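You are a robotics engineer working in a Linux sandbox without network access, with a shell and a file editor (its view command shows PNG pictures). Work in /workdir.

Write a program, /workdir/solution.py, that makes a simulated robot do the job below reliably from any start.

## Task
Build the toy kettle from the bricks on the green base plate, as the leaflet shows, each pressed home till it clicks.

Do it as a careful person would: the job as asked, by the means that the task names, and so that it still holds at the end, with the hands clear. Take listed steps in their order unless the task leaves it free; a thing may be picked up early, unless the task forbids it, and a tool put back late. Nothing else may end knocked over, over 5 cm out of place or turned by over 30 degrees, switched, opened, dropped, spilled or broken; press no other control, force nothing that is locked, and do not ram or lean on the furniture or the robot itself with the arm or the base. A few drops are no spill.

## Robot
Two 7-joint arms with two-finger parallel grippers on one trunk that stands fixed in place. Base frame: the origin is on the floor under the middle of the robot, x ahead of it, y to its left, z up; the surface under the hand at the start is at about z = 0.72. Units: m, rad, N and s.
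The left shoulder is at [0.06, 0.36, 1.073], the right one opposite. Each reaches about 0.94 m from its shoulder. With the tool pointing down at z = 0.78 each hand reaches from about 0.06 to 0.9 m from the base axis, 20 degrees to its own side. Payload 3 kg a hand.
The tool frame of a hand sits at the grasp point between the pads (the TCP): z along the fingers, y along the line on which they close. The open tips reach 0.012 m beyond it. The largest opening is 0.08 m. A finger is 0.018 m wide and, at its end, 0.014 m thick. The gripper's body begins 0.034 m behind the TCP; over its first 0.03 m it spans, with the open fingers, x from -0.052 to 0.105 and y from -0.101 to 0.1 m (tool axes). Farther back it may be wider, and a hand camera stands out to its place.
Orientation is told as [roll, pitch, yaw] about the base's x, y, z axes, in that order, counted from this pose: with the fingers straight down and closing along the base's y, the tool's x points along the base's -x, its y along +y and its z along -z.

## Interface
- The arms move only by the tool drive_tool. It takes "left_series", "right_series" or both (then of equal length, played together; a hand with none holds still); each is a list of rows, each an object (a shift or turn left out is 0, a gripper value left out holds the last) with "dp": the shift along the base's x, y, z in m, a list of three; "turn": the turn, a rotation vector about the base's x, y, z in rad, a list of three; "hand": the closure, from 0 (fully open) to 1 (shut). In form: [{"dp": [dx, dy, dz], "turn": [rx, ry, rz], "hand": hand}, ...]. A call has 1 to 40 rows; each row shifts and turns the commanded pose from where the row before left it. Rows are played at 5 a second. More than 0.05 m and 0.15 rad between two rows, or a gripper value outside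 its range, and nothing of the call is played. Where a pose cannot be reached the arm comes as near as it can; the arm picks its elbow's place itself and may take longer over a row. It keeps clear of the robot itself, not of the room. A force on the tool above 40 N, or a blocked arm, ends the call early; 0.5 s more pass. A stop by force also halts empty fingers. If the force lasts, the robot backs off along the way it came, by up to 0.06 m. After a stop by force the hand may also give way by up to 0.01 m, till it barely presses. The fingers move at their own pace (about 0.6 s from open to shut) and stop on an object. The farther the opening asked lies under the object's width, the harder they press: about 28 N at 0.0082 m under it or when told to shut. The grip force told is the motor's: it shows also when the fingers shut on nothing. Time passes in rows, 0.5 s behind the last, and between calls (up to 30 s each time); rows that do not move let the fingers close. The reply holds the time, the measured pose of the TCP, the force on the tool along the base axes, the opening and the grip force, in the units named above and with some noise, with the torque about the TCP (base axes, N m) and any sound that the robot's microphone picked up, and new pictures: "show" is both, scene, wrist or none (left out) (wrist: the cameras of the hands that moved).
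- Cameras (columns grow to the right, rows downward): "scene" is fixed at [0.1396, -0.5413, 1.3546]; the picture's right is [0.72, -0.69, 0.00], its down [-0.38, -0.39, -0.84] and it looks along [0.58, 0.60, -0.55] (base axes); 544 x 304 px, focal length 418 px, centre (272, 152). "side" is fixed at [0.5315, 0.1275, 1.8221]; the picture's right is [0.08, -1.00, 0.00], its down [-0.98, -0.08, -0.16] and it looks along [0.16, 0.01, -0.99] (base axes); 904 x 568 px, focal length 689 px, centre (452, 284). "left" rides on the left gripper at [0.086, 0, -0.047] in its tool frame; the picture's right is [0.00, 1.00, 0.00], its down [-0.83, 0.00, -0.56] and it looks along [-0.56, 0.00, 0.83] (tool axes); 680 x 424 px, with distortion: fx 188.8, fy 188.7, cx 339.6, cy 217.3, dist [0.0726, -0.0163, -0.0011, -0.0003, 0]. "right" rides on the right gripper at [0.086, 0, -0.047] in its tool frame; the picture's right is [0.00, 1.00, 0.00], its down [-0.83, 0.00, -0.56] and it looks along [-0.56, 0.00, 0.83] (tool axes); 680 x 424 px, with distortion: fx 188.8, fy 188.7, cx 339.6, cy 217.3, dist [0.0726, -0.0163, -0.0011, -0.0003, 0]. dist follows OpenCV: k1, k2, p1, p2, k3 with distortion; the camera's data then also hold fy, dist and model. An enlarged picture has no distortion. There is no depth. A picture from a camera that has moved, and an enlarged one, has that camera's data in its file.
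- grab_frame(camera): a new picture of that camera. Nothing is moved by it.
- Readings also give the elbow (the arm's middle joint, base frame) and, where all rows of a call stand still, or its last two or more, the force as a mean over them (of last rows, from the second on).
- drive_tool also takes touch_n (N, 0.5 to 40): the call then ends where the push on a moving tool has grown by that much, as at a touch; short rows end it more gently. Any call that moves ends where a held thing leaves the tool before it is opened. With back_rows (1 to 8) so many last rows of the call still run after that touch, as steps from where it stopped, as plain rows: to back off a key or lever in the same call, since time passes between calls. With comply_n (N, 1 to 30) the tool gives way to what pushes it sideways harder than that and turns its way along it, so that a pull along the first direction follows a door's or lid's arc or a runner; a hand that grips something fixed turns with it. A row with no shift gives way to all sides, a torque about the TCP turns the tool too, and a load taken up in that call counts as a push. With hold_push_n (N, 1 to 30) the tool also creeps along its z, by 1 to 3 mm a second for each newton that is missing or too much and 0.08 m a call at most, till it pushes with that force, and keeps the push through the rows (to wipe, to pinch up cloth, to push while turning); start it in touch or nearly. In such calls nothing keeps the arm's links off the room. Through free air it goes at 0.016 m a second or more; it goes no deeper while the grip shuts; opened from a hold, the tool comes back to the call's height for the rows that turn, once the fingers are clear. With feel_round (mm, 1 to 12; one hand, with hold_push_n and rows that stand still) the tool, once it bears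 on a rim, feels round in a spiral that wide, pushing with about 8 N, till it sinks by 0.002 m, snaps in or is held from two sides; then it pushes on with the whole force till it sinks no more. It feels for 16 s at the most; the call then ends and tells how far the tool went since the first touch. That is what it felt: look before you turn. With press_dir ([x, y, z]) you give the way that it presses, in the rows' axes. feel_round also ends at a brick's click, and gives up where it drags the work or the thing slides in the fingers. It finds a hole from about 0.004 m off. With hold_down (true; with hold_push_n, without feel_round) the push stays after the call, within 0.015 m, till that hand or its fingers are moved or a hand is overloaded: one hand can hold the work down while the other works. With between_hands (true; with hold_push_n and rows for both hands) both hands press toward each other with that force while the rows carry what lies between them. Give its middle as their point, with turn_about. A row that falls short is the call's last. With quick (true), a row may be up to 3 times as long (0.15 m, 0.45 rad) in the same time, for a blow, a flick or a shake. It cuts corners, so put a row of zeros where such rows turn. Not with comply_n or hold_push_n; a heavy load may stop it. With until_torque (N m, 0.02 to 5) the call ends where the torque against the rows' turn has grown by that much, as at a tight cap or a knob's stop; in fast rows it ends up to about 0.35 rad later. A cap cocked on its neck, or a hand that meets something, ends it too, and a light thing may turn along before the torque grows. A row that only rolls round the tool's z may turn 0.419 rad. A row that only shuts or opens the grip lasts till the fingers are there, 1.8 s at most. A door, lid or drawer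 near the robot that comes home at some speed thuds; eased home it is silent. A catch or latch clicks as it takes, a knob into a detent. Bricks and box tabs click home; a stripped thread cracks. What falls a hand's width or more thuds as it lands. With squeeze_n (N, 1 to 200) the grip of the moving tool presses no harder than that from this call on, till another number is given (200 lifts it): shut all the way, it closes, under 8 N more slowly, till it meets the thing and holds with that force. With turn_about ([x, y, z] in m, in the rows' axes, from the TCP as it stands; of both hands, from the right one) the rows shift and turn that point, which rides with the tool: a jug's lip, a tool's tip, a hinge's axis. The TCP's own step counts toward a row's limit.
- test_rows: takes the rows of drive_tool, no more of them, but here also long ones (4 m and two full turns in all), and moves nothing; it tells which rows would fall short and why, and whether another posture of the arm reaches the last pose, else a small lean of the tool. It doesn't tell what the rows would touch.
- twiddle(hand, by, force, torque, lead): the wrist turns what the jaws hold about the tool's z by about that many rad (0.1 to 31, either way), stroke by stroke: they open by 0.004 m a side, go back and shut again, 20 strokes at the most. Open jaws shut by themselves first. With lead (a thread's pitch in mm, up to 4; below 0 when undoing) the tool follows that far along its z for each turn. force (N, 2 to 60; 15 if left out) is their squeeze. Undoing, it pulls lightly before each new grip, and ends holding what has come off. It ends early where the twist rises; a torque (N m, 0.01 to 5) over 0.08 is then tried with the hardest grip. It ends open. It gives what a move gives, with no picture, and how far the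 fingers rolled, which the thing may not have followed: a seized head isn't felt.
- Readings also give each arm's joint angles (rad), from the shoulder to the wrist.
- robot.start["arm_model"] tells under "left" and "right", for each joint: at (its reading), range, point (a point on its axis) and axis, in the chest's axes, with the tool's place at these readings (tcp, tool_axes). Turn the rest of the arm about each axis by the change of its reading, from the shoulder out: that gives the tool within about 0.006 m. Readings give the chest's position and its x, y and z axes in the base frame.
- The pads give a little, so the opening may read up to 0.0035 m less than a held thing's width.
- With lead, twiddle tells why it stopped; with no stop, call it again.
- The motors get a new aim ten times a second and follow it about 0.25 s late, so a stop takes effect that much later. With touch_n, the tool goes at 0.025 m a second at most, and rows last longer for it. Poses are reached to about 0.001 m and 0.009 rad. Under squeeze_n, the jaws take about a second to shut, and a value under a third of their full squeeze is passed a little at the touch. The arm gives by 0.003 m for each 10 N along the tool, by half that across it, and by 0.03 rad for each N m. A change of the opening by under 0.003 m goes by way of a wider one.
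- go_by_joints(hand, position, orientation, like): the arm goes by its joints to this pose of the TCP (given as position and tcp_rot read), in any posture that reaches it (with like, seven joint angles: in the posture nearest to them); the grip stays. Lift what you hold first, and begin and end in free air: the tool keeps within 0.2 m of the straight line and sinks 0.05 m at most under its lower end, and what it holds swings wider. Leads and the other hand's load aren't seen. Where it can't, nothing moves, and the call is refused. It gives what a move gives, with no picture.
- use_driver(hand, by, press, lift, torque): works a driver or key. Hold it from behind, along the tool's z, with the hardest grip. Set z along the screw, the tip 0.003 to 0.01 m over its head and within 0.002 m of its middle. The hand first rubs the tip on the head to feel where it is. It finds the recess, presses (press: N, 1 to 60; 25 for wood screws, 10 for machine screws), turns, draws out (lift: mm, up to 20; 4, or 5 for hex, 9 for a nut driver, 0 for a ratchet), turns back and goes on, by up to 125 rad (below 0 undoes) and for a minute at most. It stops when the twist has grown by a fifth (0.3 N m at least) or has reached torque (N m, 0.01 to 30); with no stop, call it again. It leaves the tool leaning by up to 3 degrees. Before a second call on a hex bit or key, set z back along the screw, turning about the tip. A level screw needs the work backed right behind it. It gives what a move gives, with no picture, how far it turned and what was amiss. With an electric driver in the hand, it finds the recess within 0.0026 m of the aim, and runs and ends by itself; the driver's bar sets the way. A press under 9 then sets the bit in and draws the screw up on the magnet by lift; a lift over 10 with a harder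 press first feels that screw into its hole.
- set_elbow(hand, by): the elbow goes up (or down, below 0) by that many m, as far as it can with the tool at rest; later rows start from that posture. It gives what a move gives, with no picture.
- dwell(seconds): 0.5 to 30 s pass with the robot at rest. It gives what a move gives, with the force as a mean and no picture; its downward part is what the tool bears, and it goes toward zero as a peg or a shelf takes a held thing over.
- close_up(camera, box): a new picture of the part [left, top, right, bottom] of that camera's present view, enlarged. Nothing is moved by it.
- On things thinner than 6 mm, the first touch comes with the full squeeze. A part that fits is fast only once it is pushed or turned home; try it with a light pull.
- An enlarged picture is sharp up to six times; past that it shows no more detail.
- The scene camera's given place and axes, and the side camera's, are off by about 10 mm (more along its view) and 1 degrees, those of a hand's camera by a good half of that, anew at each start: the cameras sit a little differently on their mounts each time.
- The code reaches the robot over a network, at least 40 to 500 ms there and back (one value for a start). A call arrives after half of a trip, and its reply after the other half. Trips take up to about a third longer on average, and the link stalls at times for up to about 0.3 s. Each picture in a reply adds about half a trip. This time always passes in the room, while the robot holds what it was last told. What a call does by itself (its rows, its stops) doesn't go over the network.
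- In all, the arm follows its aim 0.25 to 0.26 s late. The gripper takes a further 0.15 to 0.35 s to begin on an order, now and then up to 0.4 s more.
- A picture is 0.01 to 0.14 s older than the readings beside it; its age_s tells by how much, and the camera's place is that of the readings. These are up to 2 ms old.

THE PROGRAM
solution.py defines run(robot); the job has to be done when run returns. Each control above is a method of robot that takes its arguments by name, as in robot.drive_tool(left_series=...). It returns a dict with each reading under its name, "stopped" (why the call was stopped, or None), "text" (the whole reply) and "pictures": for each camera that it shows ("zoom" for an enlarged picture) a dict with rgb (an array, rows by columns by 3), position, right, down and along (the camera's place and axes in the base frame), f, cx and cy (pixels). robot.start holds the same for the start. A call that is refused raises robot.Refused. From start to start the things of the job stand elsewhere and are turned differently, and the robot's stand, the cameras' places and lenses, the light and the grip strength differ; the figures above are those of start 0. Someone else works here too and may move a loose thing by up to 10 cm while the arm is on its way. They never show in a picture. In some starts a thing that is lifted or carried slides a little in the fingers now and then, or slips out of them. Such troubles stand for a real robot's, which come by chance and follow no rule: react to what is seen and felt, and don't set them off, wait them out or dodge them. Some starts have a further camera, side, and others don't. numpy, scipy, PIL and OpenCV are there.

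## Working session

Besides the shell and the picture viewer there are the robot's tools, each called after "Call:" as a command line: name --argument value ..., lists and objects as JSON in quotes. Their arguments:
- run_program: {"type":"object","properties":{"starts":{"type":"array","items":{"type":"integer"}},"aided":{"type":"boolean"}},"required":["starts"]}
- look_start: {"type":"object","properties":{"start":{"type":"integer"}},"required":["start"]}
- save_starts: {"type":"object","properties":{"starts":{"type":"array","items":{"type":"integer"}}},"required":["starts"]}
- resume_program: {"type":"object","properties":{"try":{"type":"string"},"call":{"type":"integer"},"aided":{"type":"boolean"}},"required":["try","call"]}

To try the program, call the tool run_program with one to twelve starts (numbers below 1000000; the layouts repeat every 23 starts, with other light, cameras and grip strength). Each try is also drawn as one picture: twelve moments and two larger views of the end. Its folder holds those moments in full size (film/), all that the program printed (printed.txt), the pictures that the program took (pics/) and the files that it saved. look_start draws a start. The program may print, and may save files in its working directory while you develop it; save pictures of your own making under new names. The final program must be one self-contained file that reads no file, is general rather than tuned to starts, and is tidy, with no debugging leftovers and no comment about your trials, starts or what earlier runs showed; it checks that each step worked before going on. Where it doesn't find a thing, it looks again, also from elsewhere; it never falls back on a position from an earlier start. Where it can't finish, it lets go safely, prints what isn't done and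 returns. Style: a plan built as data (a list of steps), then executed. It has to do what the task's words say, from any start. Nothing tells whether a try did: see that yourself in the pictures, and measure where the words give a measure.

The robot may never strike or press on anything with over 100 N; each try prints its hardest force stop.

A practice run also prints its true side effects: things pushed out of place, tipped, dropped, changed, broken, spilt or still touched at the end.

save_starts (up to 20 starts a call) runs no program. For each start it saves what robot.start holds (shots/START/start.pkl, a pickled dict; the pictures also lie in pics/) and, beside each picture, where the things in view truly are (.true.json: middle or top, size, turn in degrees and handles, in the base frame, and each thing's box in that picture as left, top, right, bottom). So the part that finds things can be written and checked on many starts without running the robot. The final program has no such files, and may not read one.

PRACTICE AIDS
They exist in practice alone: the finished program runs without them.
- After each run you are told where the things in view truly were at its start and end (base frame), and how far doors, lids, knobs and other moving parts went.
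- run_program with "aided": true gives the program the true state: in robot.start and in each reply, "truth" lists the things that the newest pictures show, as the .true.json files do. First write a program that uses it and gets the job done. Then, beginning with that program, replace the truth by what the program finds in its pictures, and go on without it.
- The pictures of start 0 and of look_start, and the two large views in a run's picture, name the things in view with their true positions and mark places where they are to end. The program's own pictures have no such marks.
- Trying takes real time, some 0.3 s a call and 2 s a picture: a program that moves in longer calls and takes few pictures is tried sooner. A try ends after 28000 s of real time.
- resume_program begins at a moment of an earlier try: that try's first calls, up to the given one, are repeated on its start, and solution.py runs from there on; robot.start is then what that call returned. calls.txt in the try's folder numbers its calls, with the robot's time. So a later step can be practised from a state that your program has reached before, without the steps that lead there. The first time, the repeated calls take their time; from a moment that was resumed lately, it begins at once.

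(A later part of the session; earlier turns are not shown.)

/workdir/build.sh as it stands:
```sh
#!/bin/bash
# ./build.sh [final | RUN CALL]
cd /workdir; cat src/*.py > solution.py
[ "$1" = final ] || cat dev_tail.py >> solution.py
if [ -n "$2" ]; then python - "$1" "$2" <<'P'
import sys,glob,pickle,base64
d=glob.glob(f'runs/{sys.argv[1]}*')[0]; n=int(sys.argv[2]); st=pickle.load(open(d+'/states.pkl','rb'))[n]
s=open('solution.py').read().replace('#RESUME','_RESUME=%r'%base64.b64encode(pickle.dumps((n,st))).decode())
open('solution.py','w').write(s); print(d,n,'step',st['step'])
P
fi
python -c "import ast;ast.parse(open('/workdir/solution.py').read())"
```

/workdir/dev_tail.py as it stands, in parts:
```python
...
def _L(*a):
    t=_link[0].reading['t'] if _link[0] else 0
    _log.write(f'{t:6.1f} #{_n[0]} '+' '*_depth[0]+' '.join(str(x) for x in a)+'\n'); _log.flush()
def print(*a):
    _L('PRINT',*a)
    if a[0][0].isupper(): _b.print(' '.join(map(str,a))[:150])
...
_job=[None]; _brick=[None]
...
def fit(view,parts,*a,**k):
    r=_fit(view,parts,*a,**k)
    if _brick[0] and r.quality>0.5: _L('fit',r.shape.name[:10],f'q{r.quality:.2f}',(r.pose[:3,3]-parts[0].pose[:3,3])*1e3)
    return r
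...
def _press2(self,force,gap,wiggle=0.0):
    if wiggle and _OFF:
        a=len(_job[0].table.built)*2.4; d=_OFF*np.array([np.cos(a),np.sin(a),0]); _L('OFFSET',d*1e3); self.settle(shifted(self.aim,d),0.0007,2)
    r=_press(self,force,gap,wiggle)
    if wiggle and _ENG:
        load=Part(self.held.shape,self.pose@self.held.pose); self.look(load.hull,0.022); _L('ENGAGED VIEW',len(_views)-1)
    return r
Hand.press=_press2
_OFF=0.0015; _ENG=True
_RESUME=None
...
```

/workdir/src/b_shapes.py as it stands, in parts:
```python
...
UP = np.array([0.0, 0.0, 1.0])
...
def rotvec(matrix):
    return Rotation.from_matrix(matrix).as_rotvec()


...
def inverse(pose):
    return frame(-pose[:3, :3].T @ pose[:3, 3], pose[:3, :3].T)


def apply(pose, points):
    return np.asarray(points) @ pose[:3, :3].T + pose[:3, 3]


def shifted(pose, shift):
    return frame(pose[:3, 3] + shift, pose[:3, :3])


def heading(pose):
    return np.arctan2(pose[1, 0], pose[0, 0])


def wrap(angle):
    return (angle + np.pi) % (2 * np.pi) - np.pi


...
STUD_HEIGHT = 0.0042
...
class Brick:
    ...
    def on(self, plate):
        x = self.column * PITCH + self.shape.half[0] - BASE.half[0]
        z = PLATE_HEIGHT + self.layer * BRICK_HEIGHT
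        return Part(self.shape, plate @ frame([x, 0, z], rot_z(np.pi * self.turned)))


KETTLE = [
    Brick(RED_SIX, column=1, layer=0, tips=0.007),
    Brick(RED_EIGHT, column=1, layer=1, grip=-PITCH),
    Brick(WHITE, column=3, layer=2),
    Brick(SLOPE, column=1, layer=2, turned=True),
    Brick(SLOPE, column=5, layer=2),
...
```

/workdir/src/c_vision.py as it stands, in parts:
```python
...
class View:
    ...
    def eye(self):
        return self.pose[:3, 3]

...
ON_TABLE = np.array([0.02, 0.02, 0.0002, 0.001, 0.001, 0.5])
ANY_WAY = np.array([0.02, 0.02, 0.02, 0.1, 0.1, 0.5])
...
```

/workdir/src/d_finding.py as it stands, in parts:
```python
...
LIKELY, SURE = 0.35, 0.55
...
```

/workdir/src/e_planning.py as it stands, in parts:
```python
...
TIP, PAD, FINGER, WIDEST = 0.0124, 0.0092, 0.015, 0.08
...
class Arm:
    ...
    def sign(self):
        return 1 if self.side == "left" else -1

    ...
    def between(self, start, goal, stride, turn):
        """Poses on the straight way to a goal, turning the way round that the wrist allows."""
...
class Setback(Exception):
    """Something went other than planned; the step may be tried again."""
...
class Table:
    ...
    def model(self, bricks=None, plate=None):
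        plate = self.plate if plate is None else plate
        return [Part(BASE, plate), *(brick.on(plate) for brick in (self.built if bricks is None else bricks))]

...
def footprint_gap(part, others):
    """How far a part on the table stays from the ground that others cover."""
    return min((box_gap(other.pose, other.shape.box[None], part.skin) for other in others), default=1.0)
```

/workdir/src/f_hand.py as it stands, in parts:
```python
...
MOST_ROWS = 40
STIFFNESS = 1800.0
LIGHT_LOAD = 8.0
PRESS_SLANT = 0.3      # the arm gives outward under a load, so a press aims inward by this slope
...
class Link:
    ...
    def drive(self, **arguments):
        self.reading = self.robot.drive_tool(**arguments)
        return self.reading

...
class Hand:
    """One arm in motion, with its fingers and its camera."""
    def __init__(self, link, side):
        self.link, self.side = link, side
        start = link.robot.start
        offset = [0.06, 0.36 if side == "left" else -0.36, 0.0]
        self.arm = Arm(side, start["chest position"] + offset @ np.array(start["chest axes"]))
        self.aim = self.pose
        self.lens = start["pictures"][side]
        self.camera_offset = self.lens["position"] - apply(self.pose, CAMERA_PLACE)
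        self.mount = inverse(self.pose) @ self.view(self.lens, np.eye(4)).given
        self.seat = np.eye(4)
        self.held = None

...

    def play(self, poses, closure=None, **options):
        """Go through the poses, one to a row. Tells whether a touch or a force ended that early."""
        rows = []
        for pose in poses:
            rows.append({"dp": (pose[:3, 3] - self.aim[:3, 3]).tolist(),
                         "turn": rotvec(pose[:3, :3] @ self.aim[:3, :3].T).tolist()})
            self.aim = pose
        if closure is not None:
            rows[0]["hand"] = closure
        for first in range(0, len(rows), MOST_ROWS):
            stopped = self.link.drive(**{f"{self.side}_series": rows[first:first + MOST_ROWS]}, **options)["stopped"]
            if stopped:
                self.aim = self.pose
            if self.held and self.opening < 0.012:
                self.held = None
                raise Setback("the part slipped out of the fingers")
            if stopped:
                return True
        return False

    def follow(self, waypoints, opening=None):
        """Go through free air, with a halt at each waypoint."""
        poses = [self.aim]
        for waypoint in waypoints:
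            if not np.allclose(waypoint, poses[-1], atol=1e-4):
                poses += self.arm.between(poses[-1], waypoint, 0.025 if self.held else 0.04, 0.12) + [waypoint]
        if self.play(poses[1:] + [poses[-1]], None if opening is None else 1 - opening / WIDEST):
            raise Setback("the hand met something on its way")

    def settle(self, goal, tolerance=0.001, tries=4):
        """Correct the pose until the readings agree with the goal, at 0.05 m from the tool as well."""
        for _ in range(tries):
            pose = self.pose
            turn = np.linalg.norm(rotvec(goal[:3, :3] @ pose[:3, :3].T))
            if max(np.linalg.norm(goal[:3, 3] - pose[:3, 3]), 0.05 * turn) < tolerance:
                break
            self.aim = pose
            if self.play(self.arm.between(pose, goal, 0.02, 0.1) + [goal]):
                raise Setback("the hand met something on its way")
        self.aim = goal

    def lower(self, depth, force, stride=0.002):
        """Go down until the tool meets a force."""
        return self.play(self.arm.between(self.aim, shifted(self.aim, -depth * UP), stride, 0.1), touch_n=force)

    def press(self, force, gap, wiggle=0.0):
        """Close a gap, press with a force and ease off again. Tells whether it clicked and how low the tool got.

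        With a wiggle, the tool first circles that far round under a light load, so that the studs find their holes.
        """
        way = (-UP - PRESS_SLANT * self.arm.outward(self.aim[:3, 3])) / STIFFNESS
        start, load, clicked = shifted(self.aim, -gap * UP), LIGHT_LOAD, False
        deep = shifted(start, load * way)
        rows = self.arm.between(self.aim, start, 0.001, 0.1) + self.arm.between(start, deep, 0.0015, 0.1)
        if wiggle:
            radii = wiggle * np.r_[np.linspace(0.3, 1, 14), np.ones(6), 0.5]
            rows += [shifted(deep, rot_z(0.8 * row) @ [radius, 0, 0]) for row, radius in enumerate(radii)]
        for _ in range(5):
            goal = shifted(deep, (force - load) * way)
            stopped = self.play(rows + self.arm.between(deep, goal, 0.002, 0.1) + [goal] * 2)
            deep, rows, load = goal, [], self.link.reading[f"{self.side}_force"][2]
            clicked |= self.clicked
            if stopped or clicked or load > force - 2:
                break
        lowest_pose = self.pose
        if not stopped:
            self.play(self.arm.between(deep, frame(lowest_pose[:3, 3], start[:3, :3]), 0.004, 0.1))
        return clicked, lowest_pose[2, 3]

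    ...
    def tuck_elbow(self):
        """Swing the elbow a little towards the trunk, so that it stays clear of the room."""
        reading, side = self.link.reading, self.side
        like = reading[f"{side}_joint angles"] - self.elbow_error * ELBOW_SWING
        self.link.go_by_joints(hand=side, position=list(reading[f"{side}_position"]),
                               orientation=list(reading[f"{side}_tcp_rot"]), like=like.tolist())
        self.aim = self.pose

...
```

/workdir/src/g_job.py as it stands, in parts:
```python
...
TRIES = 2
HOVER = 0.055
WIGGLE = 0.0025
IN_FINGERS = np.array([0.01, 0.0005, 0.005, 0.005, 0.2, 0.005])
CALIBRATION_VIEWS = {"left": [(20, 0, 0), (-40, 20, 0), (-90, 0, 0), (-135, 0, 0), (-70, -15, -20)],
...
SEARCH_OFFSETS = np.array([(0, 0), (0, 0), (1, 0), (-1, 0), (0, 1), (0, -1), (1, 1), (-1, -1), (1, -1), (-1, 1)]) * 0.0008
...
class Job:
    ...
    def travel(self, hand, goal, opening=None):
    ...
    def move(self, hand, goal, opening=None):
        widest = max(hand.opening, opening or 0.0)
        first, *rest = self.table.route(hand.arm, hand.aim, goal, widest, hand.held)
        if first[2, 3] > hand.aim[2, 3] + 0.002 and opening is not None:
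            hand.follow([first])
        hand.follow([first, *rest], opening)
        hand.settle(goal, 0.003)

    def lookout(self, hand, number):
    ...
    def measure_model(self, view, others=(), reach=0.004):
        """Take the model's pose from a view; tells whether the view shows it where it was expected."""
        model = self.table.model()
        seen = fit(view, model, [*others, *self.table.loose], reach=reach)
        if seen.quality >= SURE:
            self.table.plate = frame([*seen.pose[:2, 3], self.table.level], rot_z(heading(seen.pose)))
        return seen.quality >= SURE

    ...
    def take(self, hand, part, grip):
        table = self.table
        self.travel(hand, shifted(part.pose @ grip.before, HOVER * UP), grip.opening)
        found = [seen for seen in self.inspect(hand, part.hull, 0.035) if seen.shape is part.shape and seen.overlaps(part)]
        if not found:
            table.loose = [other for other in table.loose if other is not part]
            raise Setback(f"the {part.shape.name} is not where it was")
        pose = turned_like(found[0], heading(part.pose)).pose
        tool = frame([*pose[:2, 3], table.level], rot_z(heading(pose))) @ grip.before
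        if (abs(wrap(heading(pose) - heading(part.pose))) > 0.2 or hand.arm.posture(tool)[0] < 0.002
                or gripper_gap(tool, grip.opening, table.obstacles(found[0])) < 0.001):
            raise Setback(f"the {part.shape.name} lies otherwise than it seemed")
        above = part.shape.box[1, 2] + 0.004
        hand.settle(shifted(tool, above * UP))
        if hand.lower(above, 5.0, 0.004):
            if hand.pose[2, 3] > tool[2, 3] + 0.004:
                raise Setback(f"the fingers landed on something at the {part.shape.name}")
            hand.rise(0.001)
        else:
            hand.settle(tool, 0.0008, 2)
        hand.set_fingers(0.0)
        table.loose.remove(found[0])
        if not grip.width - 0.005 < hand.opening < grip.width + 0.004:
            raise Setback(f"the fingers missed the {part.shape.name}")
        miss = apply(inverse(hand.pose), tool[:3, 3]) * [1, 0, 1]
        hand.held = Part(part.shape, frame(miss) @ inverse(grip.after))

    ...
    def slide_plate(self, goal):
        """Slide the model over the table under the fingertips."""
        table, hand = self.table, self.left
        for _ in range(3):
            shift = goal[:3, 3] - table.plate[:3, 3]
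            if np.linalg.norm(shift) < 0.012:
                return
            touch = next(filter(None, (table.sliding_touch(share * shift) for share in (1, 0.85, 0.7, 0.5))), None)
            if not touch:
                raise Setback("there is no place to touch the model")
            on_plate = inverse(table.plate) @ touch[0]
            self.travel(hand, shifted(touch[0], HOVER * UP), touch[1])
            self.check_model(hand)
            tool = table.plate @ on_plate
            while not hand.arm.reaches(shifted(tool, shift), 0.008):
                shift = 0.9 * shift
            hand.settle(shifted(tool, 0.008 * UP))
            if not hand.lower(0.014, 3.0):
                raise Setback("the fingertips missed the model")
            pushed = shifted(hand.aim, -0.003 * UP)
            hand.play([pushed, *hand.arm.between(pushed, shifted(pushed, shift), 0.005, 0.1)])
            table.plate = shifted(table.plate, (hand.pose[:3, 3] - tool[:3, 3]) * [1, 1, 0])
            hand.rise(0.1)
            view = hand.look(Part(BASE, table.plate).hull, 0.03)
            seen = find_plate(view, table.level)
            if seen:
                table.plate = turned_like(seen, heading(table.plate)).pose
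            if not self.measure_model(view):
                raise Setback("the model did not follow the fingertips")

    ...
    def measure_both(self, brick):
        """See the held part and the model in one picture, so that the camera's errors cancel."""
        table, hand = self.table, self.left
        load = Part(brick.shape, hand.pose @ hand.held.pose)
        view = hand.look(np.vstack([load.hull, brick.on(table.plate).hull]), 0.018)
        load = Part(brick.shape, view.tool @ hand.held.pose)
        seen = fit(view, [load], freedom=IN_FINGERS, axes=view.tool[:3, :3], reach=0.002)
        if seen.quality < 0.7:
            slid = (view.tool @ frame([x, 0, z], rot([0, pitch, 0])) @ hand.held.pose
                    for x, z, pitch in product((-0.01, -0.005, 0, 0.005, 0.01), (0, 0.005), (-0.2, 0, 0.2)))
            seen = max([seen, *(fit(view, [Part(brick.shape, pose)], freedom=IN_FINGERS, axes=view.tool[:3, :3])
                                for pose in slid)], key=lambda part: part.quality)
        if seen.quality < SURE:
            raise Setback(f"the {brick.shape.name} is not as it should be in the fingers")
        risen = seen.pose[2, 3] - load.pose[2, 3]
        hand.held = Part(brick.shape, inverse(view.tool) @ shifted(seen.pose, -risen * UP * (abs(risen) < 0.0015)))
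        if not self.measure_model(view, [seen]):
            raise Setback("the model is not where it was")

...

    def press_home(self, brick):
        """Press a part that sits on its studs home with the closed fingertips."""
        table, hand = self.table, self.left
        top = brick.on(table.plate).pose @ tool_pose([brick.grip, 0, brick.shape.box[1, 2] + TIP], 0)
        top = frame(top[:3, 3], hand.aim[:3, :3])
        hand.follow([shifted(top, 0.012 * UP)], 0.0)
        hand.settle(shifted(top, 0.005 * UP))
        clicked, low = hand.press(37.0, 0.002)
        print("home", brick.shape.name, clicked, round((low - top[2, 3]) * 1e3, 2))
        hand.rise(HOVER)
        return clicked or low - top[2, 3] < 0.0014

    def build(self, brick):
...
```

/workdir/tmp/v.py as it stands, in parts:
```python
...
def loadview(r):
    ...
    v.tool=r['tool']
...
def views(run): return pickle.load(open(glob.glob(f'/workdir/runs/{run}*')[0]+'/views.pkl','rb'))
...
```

```bash
cd /workdir
python - <<'E'
p='src/f_hand.py'; s=open(p).read()
a=s.index('    def play(self'); b=s.index('    def lower(self')
s=s[:a]+'''    def play(self, poses, closure=None, **options):
        """Go through the poses, one to a row. Tells whether a touch or a force ended that early."""
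        rows = []
        for pose in poses:
            step = difference(pose, self.aim) - self.drift
            rows.append({"dp": step[:3].tolist(), "turn": step[3:].tolist()})
            self.aim, self.drift = pose, np.zeros(6)
        if closure is not None:
            rows[0]["hand"] = closure
        for first in range(0, len(rows), MOST_ROWS):
            stopped = self.link.drive(**{f"{self.side}_series": rows[first:first + MOST_ROWS]}, **options)["stopped"]
            if stopped:
                self.aim = self.pose
            if self.held and self.opening < 0.012:
                self.held = None
                raise Setback("the part slipped out of the fingers")
            if stopped:
                return True
        return False

    def follow(self, waypoints, opening=None):
        """Go through free air, with a halt at each waypoint.

        The arm lands up to a millimetre off by chance, so only a share of the error is made up in the next call.
        """
        poses = [self.aim]
        for waypoint in waypoints:
            if not np.allclose(waypoint, poses[-1], atol=1e-4):
                poses += self.arm.between(poses[-1], waypoint, 0.025 if self.held else 0.04, 0.12) + [waypoint]
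        if self.play(poses[1:] + [poses[-1]], None if opening is None else 1 - opening / WIDEST):
            raise Setback("the hand met something on its way")
        error = difference(self.pose, self.aim)
        if np.linalg.norm(error[:3]) > 0.006 or np.linalg.norm(error[3:]) > 0.025:
            self.aim = self.pose
            if self.play(self.arm.between(self.aim, poses[-1], 0.02, 0.1) + [poses[-1]] * 2) \\
                    or np.linalg.norm(difference(self.pose, self.aim)[:3]) > 0.006:
                raise Setback("the arm does not get where it should")
        else:
            self.drift = error * (0.75 if len(poses) > 5 else 0.4)

'''+s[b:]
s=s.replace("        self.aim = self.pose\n        self.lens","        self.aim, self.drift = self.pose, np.zeros(6)\n        self.lens")
s=s.replace("like=like.tolist())\n        self.aim = self.pose","like=like.tolist())\n        self.aim, self.drift = self.pose, np.zeros(6)")
s=s.replace("LIGHT_LOAD = 8.0","LIGHT_LOAD = 3.5")
s=s.replace("radii = wiggle * np.r_[np.linspace(0.3, 1, 14), np.ones(6), 0.5]","radii = wiggle * np.r_[np.linspace(0.3, 1, 14), np.ones(3), 0.5]")
open(p,'w').write(s)
p='src/b_shapes.py'; s=open(p).read()
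s=s.replace('''def heading(pose):''','''def difference(pose, other):
    """The shift and the turn that lead from the other pose to this one."""
    return np.r_[pose[:3, 3] - other[:3, 3], rotvec(pose[:3, :3] @ other[:3, :3].T)]


def heading(pose):''')
open(p,'w').write(s)

p='src/g_job.py'; s=open(p).read()
s=s.replace("        hand.settle(goal, 0.003)\n","")
s=s.replace('''        hand.settle(shifted(tool, above * UP))''','''        hand.follow([shifted(tool, above * UP)])''')
s=s.replace('''        else:
            hand.settle(tool, 0.0008, 2)
''','')
s=s.replace("hand.settle(shifted(tool, 0.008 * UP))","hand.follow([shifted(tool, 0.008 * UP)])")
s=s.replace("hand.settle(shifted(top, 0.005 * UP))","hand.follow([shifted(top, 0.005 * UP)])")
a=s.index('        if not self.measure_model(view, [seen]):'); b=s.index('    def press_home')
s=s[:a]+'''        if self.measure_model(view, [seen]):
            return False
        hanging = table.model(plate=shifted(table.plate, seen.pose[:3, 3] - brick.on(table.plate).pose[:3, 3] - ENGAGED * UP))
        if fit(view, hanging, [seen], ANY_WAY, reach=0.004).quality < SURE:
            raise Setback("the model is not where it was")
        return True

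    def seat(self, brick):
        """Bring the held part on to its studs and press. Tells whether it clicked."""
        table, hand = self.table, self.left
        beside = [other for other in table.built if other.layer == brick.layer
                  and footprint_gap(brick.on(table.plate), [other.on(table.plate)]) < 0.002]
        away = sum(np.sign(brick.column - other.column) for other in beside) * 0.0025
        above = max([other.shape.height for other in beside], default=0.0) + STUD_HEIGHT + 0.006

        def tool(height, along=0.0, across=0.0):
            place = shifted(brick.on(table.plate).pose, table.plate[:3, :3] @ [along, across, height])
            return place @ inverse(hand.held.pose)

        self.travel(hand, tool(above + 0.01, away))
        hand.follow([tool(above, away)])
        self.measure_both(brick)
        if beside:
            hand.follow([tool(above, away)])
            if hand.lower(above - STUD_HEIGHT - 0.003, 3.0, 0.004):
                raise Setback(f"the {brick.shape.name} met something on its way down")
        engaged = False
        for along, across in SEARCH_OFFSETS:
            hand.follow([tool(STUD_HEIGHT + 0.0015, along, across)])
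            clicked, low = hand.press(20.0, 0.0015, 0.0 if engaged else WIGGLE)
            height = low - tool(0)[2, 3]
            print("seat", brick.shape.name, clicked, round(height * 1e3, 2))
            if clicked or height < ENGAGED / 2:
                return True
            if engaged or height < ENGAGED + 0.0002:
                return False
            hand.follow([tool(STUD_HEIGHT + 0.005)])
            engaged = self.measure_both(brick)
        raise Setback(f"the {brick.shape.name} does not find its studs")

'''+s[b:]
s=s.replace('''        """See the held part and the model in one picture, so that the camera's errors cancel."""''','''        """See the held part and the model in one picture. Tells whether the model hangs on that part."""''')
s=s.replace("HOVER = 0.055\n","HOVER = 0.055\nENGAGED = 0.003         # how high a part stands that has found its studs but has not clicked\n")
open(p,'w').write(s)
p='dev_tail.py'; s=open(p).read()
s=s.replace("""    if wiggle and _OFF:
        a=len(_job[0].table.built)*2.4; d=_OFF*np.array([np.cos(a),np.sin(a),0]); _L('OFFSET',d*1e3); self.settle(shifted(self.aim,d),0.0007,2)
""","""    if wiggle and _OFF and len(_job[0].table.built) not in _seen:
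        _seen.append(len(_job[0].table.built))
        a=len(_job[0].table.built)*2.4; d=_OFF*np.array([np.cos(a),np.sin(a),0]); _L('OFFSET',d*1e3); self.follow([shifted(self.aim,d)])
""").replace("_OFF=0.0015;","_seen=[]; _OFF=0.0012;")
open(p,'w').write(s)
E
grep -n settle src/*.py; ./build.sh 018 148
```

```text
runs/018_start0 148 step 3
```

Call:
resume_program --try "018_start0" --call 148

```text
start 0: the program ran to its end; ended at 733 s after 227 calls; force stops 0; side effects: none; picture: runs/024_start0/film.png
truly, at the start (base frame, m): green base plate middle [0.742, 0.093, 0.725], turned -98.0 degrees; red two-by-six brick middle [0.798, -0.287, 0.732], turned -96.0 degrees; red two-by-eight brick middle [0.769, 0.264, 0.732], turned -79.0 degrees; white two-by-two brick middle [0.856, -0.145, 0.732], turned 112.0 degrees; red two-by-two sloped brick middle [0.778, 0.471, 0.732], turned -94.0 degrees; red two-by-two sloped brick middle [0.855, 0.261, 0.732], turned 124.0 degrees; red two-by-two sloped brick middle [0.848, 0.336, 0.732], turned -83.0 degrees; yellow two-by-two building plate middle [0.792, -0.166, 0.725], turned -67.0 degrees; blue one-by-two brick middle [0.633, 0.334, 0.732], turned 84.0 degrees; blue one-by-two brick middle [0.614, 0.421, 0.732], turned 73.0 degrees; blue two-by-four arch brick middle [0.763, -0.081, 0.732], turned -54.0 degrees; yellow two-by-two building plate middle [0.679, 0.292, 0.725], turned 86.0 degrees
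truly, at the end (base frame, m): green base plate middle [0.744, 0.099, 0.725], turned -96.0 degrees; red two-by-six brick middle [0.746, 0.115, 0.738], turned -96.0 degrees; red two-by-eight brick middle [0.744, 0.099, 0.757], turned -96.0 degrees; white two-by-two brick middle [0.746, 0.115, 0.777], turned 84.0 degrees; red two-by-two sloped brick middle [0.739, 0.051, 0.777], turned 84.0 degrees; red two-by-two sloped brick middle [0.749, 0.147, 0.777], turned 84.0 degrees; red two-by-two sloped brick middle [0.742, 0.083, 0.777], turned -96.0 degrees; yellow two-by-two building plate middle [0.745, 0.115, 0.789], turned -96.0 degrees; blue one-by-two brick middle [0.743, 0.091, 0.796], turned -6.0 degrees; blue one-by-two brick middle [0.748, 0.139, 0.796], turned -6.0 degrees; blue two-by-four arch brick middle [0.745, 0.115, 0.815], turned -96.0 degrees; yellow two-by-two building plate middle [0.737, 0.035, 0.79], turned 84.0 degrees
The kettle is built.
```

```bash
cd /workdir && cp -r src src_v1; W=200 ./L 024 | grep "PRINT\|OFFSET\|END\|-> rel\|\. l 2[5-9] \|\. l 3[0-9] " | sed 's/ err [^F]*F/ F/; s/ rot [^h]*/ /; s/\. l //'
```

```text
#158 OFFSET [1.2 0. 0.]
#160 29 [745.9 109.3 748.8] F [0.4, 1.0, 14.2] o30.7 rel [-0.82 1.31 2.89] 
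#163 PRINT seat red two-by-six brick False 2.8
#171 PRINT home red two-by-six brick True 0.08
#182 OFFSET [-0.88 0.81 0.]
#184 29 [746.6 111.2 763.6] F [3.6, 0.3, 15.6] o31.1 rel [-1.93 -0.2 3.33] 
#187 PRINT seat red two-by-eight brick False 3.1
#196 PRINT home red two-by-eight brick False -0.12
#207 OFFSET [0.1 -1.2 0.]
#209 29 [747.7 110.2 784.8] F [0.5, 0.7, 16.4] o31.2 rel [1.41 0.69 4.4] 
#212 PRINT seat white two-by-two brick False 4.4
#216 29 [747.2 112.3 780.4] F [2.8, 0.2, 11.2] o31.2 rel [-0.5 -0.14 -0.] heard: click, click
#218 PRINT seat white two-by-two brick True -0.0
#232 OFFSET [0.73 0.95 0.]
#234 29 [752.8 145.4 780.7] F [1.2, -0.9, 11.6] o31.3 rel [2.63 -0.26 0.38] 
#237 PRINT seat red sloped brick False 0.38
#251 OFFSET [-1.18 -0.21 0.]
#253 29 [743.1 83. 781.8] F [3.3, -1.2, 10.7] o31.3 rel [-0.32 -1. 0.2] heard: click
#255 PRINT seat red sloped brick True 0.2
#267 OFFSET [1.01 -0.64 0.]
#269 29 [748.6 114.6 798.] F [1.8, 0.3, 10.1] o30.8 rel [-0.8 0.44 0.] heard: click
#271 PRINT seat yellow two-by-two plate True 0.0
#275 29 [778.3 471.5 791.6] F [-0.3, -0.1, 0.4] o42.1 
#280 34 [741. 46.6 819.6] F [-0.4, -0.4, -0.7] o31.1 rel [-4.4 -0.78 38.9] 
#285 OFFSET [-0.31 1.16 0.]
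#287 29 [740.3 53.4 781.3] F [2.6, 0.8, 10.2] o31.1 rel [1.76 0.58 0.61] 
#290 PRINT seat red sloped brick False 0.61
#304 OFFSET [-0.55 -1.07 0.]
#306 29 [748.8 140.1 804.8] F [2.2, 1.2, 11.6] o30.9 rel [-0.2 -1.09 -0.01] heard: click, click
#308 PRINT seat blue one-by-two brick True -0.01
#322 OFFSET [1.13 0.41 0.]
#324 29 [745.8 93.2 810.9] F [3.5, -2.0, 19.7] o30.9 rel [0.43 2.05 6.1] 
#326 PRINT seat blue one-by-two brick False 6.1
#330 29 [746.1 93.4 811.3] F [3.5, -0.5, 19.2] o30.9 rel [-0.13 1.24 6.5] 
#332 PRINT seat blue one-by-two brick False 6.5
#336 29 [745.2 92.2 804.8] F [1.9, 0.0, 11.1] o30.9 rel [0.79 -0.99 0.01] heard: click
#338 PRINT seat blue one-by-two brick True 0.01
#350 OFFSET [-1.11 0.46 0.]
#352 29 [737.8 44.7 798.2] F [0.0, -0.6, 10.8] o30.9 rel [-0.22 -2.35 0.34] heard: click, click
#354 PRINT seat yellow two-by-two plate True 0.34
#366 OFFSET [0.51 -1.09 0.]
#368 29 [745.7 115.6 819.5] F [2.4, -0.3, 11.5] o30.7 rel [0.75 0.28 0.1] heard: click
#370 PRINT seat blue arch brick True 0.1
#375 PRINT The kettle is built.
#375 END real 594 cpu 14
```

View /workdir/runs/024_start0/film.png

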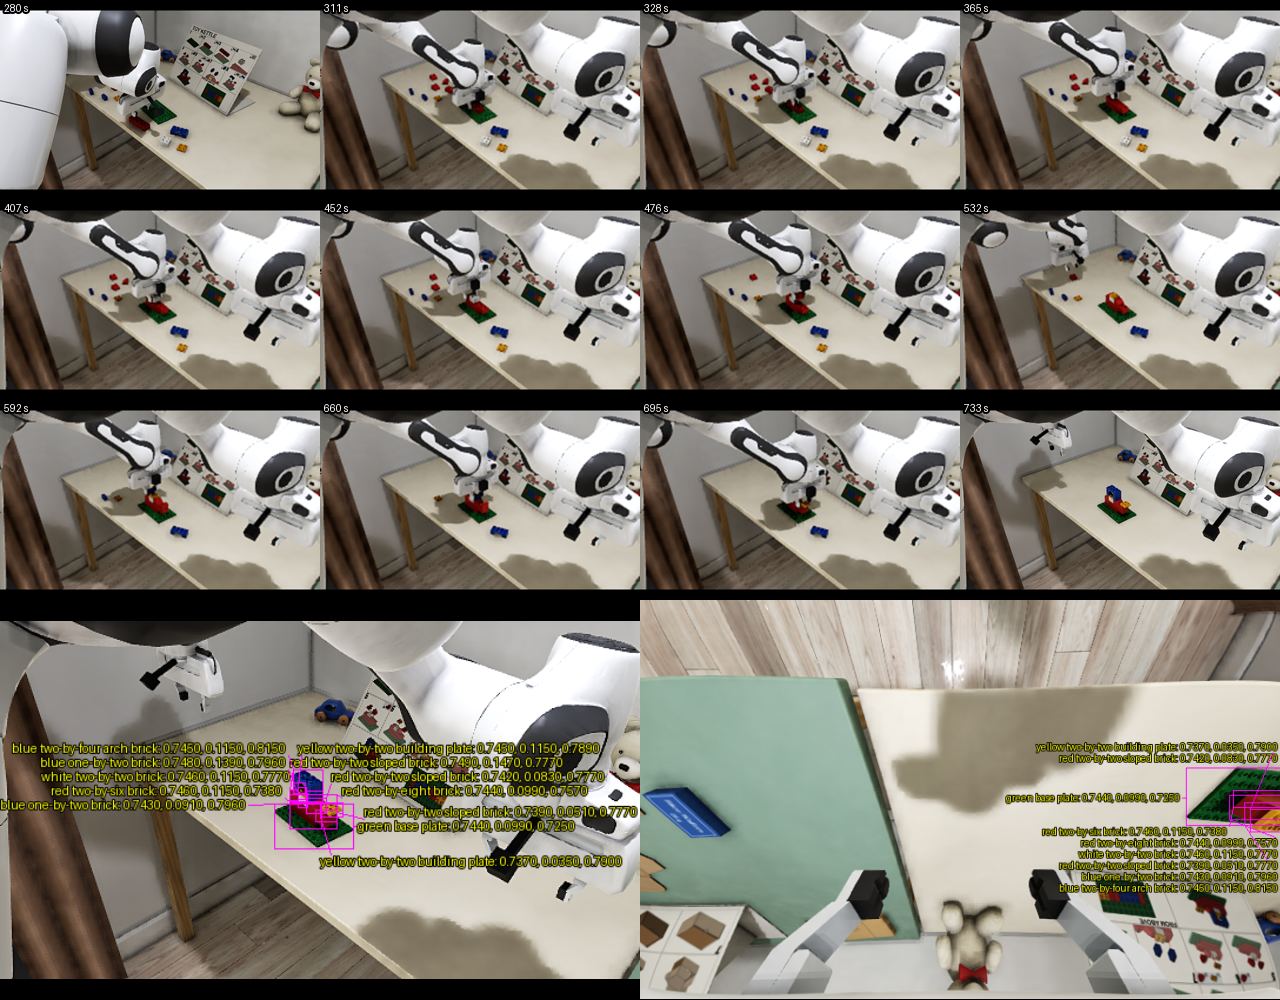

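```bash
cd /workdir
cat > tmp/t9.py <<'E'
import sys,re; a=sys.argv[1:]; sys.argv=sys.argv[:1]
exec(open('/workdir/tmp/v.py').read())
V=views(a[0]); log=open(glob.glob(f'/workdir/runs/{a[0]}*')[0]+'/log.txt').read()
for i,h in re.findall(r'ENGAGED VIEW (\d+)\n.*?PRINT seat .* (\S+)\n',log):
    if float(h)>3.4: continue
    v=loadview(V[int(i)]); b=KETTLE[V[int(i)]['built']]
    H=fit(v,v.held,freedom=IN_FINGERS,axes=v.tool[:3,:3],reach=0.002)
    out=[]
    for fr in (ON_TABLE,np.array([.02,.02,.02,.001,.001,.5])):
        m=fit(v,v.model,[H],freedom=fr,reach=0.004)
        d=inverse(m.pose)@H.pose; t=b.on(np.eye(4)).pose
        out.append(f'q{m.quality:.2f} {(d[:3,3]-t[:3,3])*1e3} {np.degrees(wrap(heading(d)-heading(t))):.1f}')
    cam=apply(inverse(m.pose),v.eye)[0]-t[0,3]
    print(i,b.shape.name[:10],h,'cam','+' if cam>0 else '-',f'q{H.quality:.2f}',*out)
E
python tmp/t9.py 024; W=170 ./L 024 189 196 | grep "\. l" | sed 's/ err [^F]*F/ F/';  W=170 ./L 024 318 326 | sed 's/ err [^F]*F/ F/' | grep -v look
```

```text
2 red two-by 2.8 cam - q0.88 q0.82 [-0.26 -0.12  3.33] -0.2 q0.82 [-0.2  -0.13  3.24] -0.2
7 red two-by 3.1 cam - q0.86 q0.78 [-0.24 -0.2   3.52] -0.1 q0.78 [-0.13 -0.23  3.32] -0.1
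14 white two- -0.0 cam - q0.91 q0.79 [-0.52  0.02  0.47] -0.1 q0.84 [-0.21  0.    0.17] -0.1
18 red sloped 0.38 cam - q0.64 q0.75 [-0.16  0.11  0.53] -0.3 q0.78 [0.06 0.09 0.35] -0.3
22 red sloped 0.2 cam - q0.50 q0.81 [-0.5   0.01  0.71] -0.2 q0.84 [-0.19  0.01  0.48] -0.1
26 yellow two 0.0 cam - q0.82 q0.77 [0.25 0.09 0.01] -0.0 q0.81 [ 0.68  0.08 -0.35] -0.0
30 red sloped 0.61 cam - q0.46 q0.84 [-1.04  0.03  0.97] -0.3 q0.84 [-1.06  0.03  0.98] -0.3
34 blue one-b -0.01 cam - q0.86 q0.76 [ 0.68 -0.22 -0.25] -0.1 q0.78 [ 0.93 -0.21 -0.45] -0.0
42 blue one-b 0.01 cam - q0.63 q0.75 [-0.57  0.06  0.22] -0.2 q0.77 [-0.34  0.07  0.04] -0.2
46 yellow two 0.34 cam - q0.88 q0.79 [ 1.42 -0.03 -0.26] 0.0 q0.79 [ 1.45 -0.03 -0.27] 0.0
50 blue arch  0.1 cam - q0.85 q0.75 [-0.1  -0.27  0.33] -0.1 q0.76 [-0.34 -0.26  0.62] -0.1
#189 . l 4 [746.9 111.6 818.4] F [0.4, 0.0, -0.9] o41.1 
#191 . l 3 [747. 111.4 793.6] F [-0.5, 0.2, 0.0] o0.2 
#192 . l 3 [747.9 112.2 786.4] F [-0.3, -0.7, -0.5] o0.2 
#193 . l 16 [746.8 111.3 784.] F [-0.3, -0.5, 32.1] o0.2 
#194 . l 4 [746.6 111.2 781.4] F [1.9, 0.0, 32.2] o0.2 
#195 . l 4 [746.6 111.2 781.3] F [2.0, -0.7, 36.7] o0.2 
#196 . l 7 [747. 111.4 781.6] F [-0.7, -0.3, 2.6] o0.2 
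#318 . l 3 [743.3 90.2 822.] F [-0.8, 0.1, 0.9] o30.9 rel [2.38 -0.42 17.2] rot [-0.11 0.29 0.08]
#318 measure_both <blue one-by-tw c5>
#319 fit blue one-b q0.76 [-0.37 -1.58 -0.65]
#319 measure_model [<blue one-by-tw [742.81 89.06 800.5] -96.0 q0.76>]
#319 fit green base q0.83 [-0.34 -0.27 0.]
#319 -> True [744.51 100.65 720.02] -96.0
#319 -> False rel [3.68 -0.35 17.2] rot [-0.16 0.02 -0.01] held [-1.26 -0.21 20.78] [0.05 -0.27 -0.03]
#320 . l 3 [743.8 91. 821.5] F [-0.3, -0.6, -0.5] o30.9 rel [2.83 0.07 16.7] rot [-0.16 0.02 -0.01]
#321 . l 3 {'touch_n': 3.0} [743.6 91.6 812.3] F [-0.7, 0.9, 0.7] o30.9 rel [2.25 -0.2 7.5] rot [-0.16 0.02 -0.01]
#322 . l 3 [744.1 93.6 811.3] F [0.6, -0.5, 0.5] o30.9 rel [0.21 0.09 6.5] rot [-0.16 0.02 -0.01]
#322 OFFSET [1.13 0.41 0.]
#323 . l 3 [745.2 94.2 811.3] F [0.3, -0.1, 1.6] o30.9 rel [-0.48 1.16 6.5] rot [-0.05 -0.04 -0.01]
#324 . l 29 [745.8 93.2 810.9] F [3.5, -2.0, 19.7] o30.9 rel [0.43 2.05 6.1] rot [0.47 0.02 -0.13]
#325 . l 4 [745.7 93.2 811.1] F [-0.1, -0.7, 1.1] o30.9 rel [0.44 1.77 6.3] rot [-0.05 0.02 -0.01]
#326 ENGAGED VIEW 38
#326 PRINT seat blue one-by-two brick False 6.1
```

```bash
cd /workdir && cat > tmp/t9.py <<'E'
import sys,re; a=sys.argv[1:]; sys.argv=sys.argv[:1]
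exec(open('/workdir/tmp/v.py').read())
for run in a:
  V=views(run); log=open(glob.glob(f'/workdir/runs/{run}*')[0]+'/log.txt').read()
  for i,h in re.findall(r'ENGAGED VIEW (\d+)\n.*?PRINT seat .* (\S+)\n',log):
    if float(h)>3.4: continue
    v=loadview(V[int(i)]); b=KETTLE[V[int(i)]['built']]
    out=[]
    for zs,ps,zm in ((.005,.2,.0002),(.0004,.01,.0002),(.0002,.005,.0002),(.0001,.005,.0001),(.0002,.005,.0004)):
        H=fit(v,v.held,v.model,freedom=np.array([.01,.0005,zs,.005,ps,.005]),axes=v.tool[:3,:3],reach=0.002)
        m=fit(v,v.model,[H],freedom=np.array([.02,.02,zm,.001,.001,.5]),reach=0.004)
        d=inverse(m.pose)@H.pose; t=b.on(np.eye(4)).pose
        out.append(f'| q{H.quality:.2f} {(d[0,3]-t[0,3])*1e3:5.2f} {(d[2,3]-t[2,3])*1e3-float(h):5.2f}')
    print(i,b.shape.name[:10],*out)
E
python tmp/t9.py 024
```

```text
2 red two-by | q0.88 -0.26  0.53 | q0.89  0.01  0.40 | q0.86  0.24  0.27 | q0.82  0.46  0.21 | q0.86  0.27  0.21
7 red two-by | q0.86 -0.24  0.42 | q0.86 -0.17  0.38 | q0.86 -0.05  0.32 | q0.86  0.03  0.36 | q0.86  0.01  0.21
14 white two- | q0.92 -0.50  0.46 | q0.92 -0.18  0.34 | q0.92  0.12  0.22 | q0.91  0.11  0.31 | q0.92  0.30  0.04
18 red sloped | q0.64 -0.16  0.15 | q0.64  0.06  0.03 | q0.63  0.35 -0.09 | q0.61  0.15  0.14 | q0.63  0.50 -0.21
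22 red sloped | q0.71 -0.42  0.60 | q0.77 -0.37  0.12 | q0.78 -0.22  0.04 | q0.77 -0.57  0.33 | q0.78  0.00 -0.12
26 yellow two | q0.85  0.27  0.00 | q0.85  0.13  0.07 | q0.86  0.09  0.08 | q0.86 -0.13  0.27 | q0.86  0.34 -0.14
30 red sloped | q0.65 -0.53  0.19 | q0.66  0.32 -0.12 | q0.67  0.35 -0.14 | q0.67  0.37 -0.16 | q0.67  0.34 -0.13
34 blue one-b | q0.86  0.68 -0.24 | q0.85  0.37 -0.10 | q0.85  0.09  0.01 | q0.85 -0.11  0.16 | q0.85  0.25 -0.12
42 blue one-b | q0.76 -0.06 -0.01 | q0.80  0.06  0.11 | q0.79  0.02  0.14 | q0.80 -0.07  0.21 | q0.79  0.12  0.05
46 yellow two | q0.88  1.42 -0.60 | q0.87  0.61 -0.19 | q0.87  0.24 -0.00 | q0.87  0.09  0.07 | q0.87  0.25 -0.02
50 blue arch  | q0.85 -0.10  0.23 | q0.85  0.07  0.15 | q0.85  0.14  0.11 | q0.85  0.26  0.02 | q0.85  0.05  0.21
```

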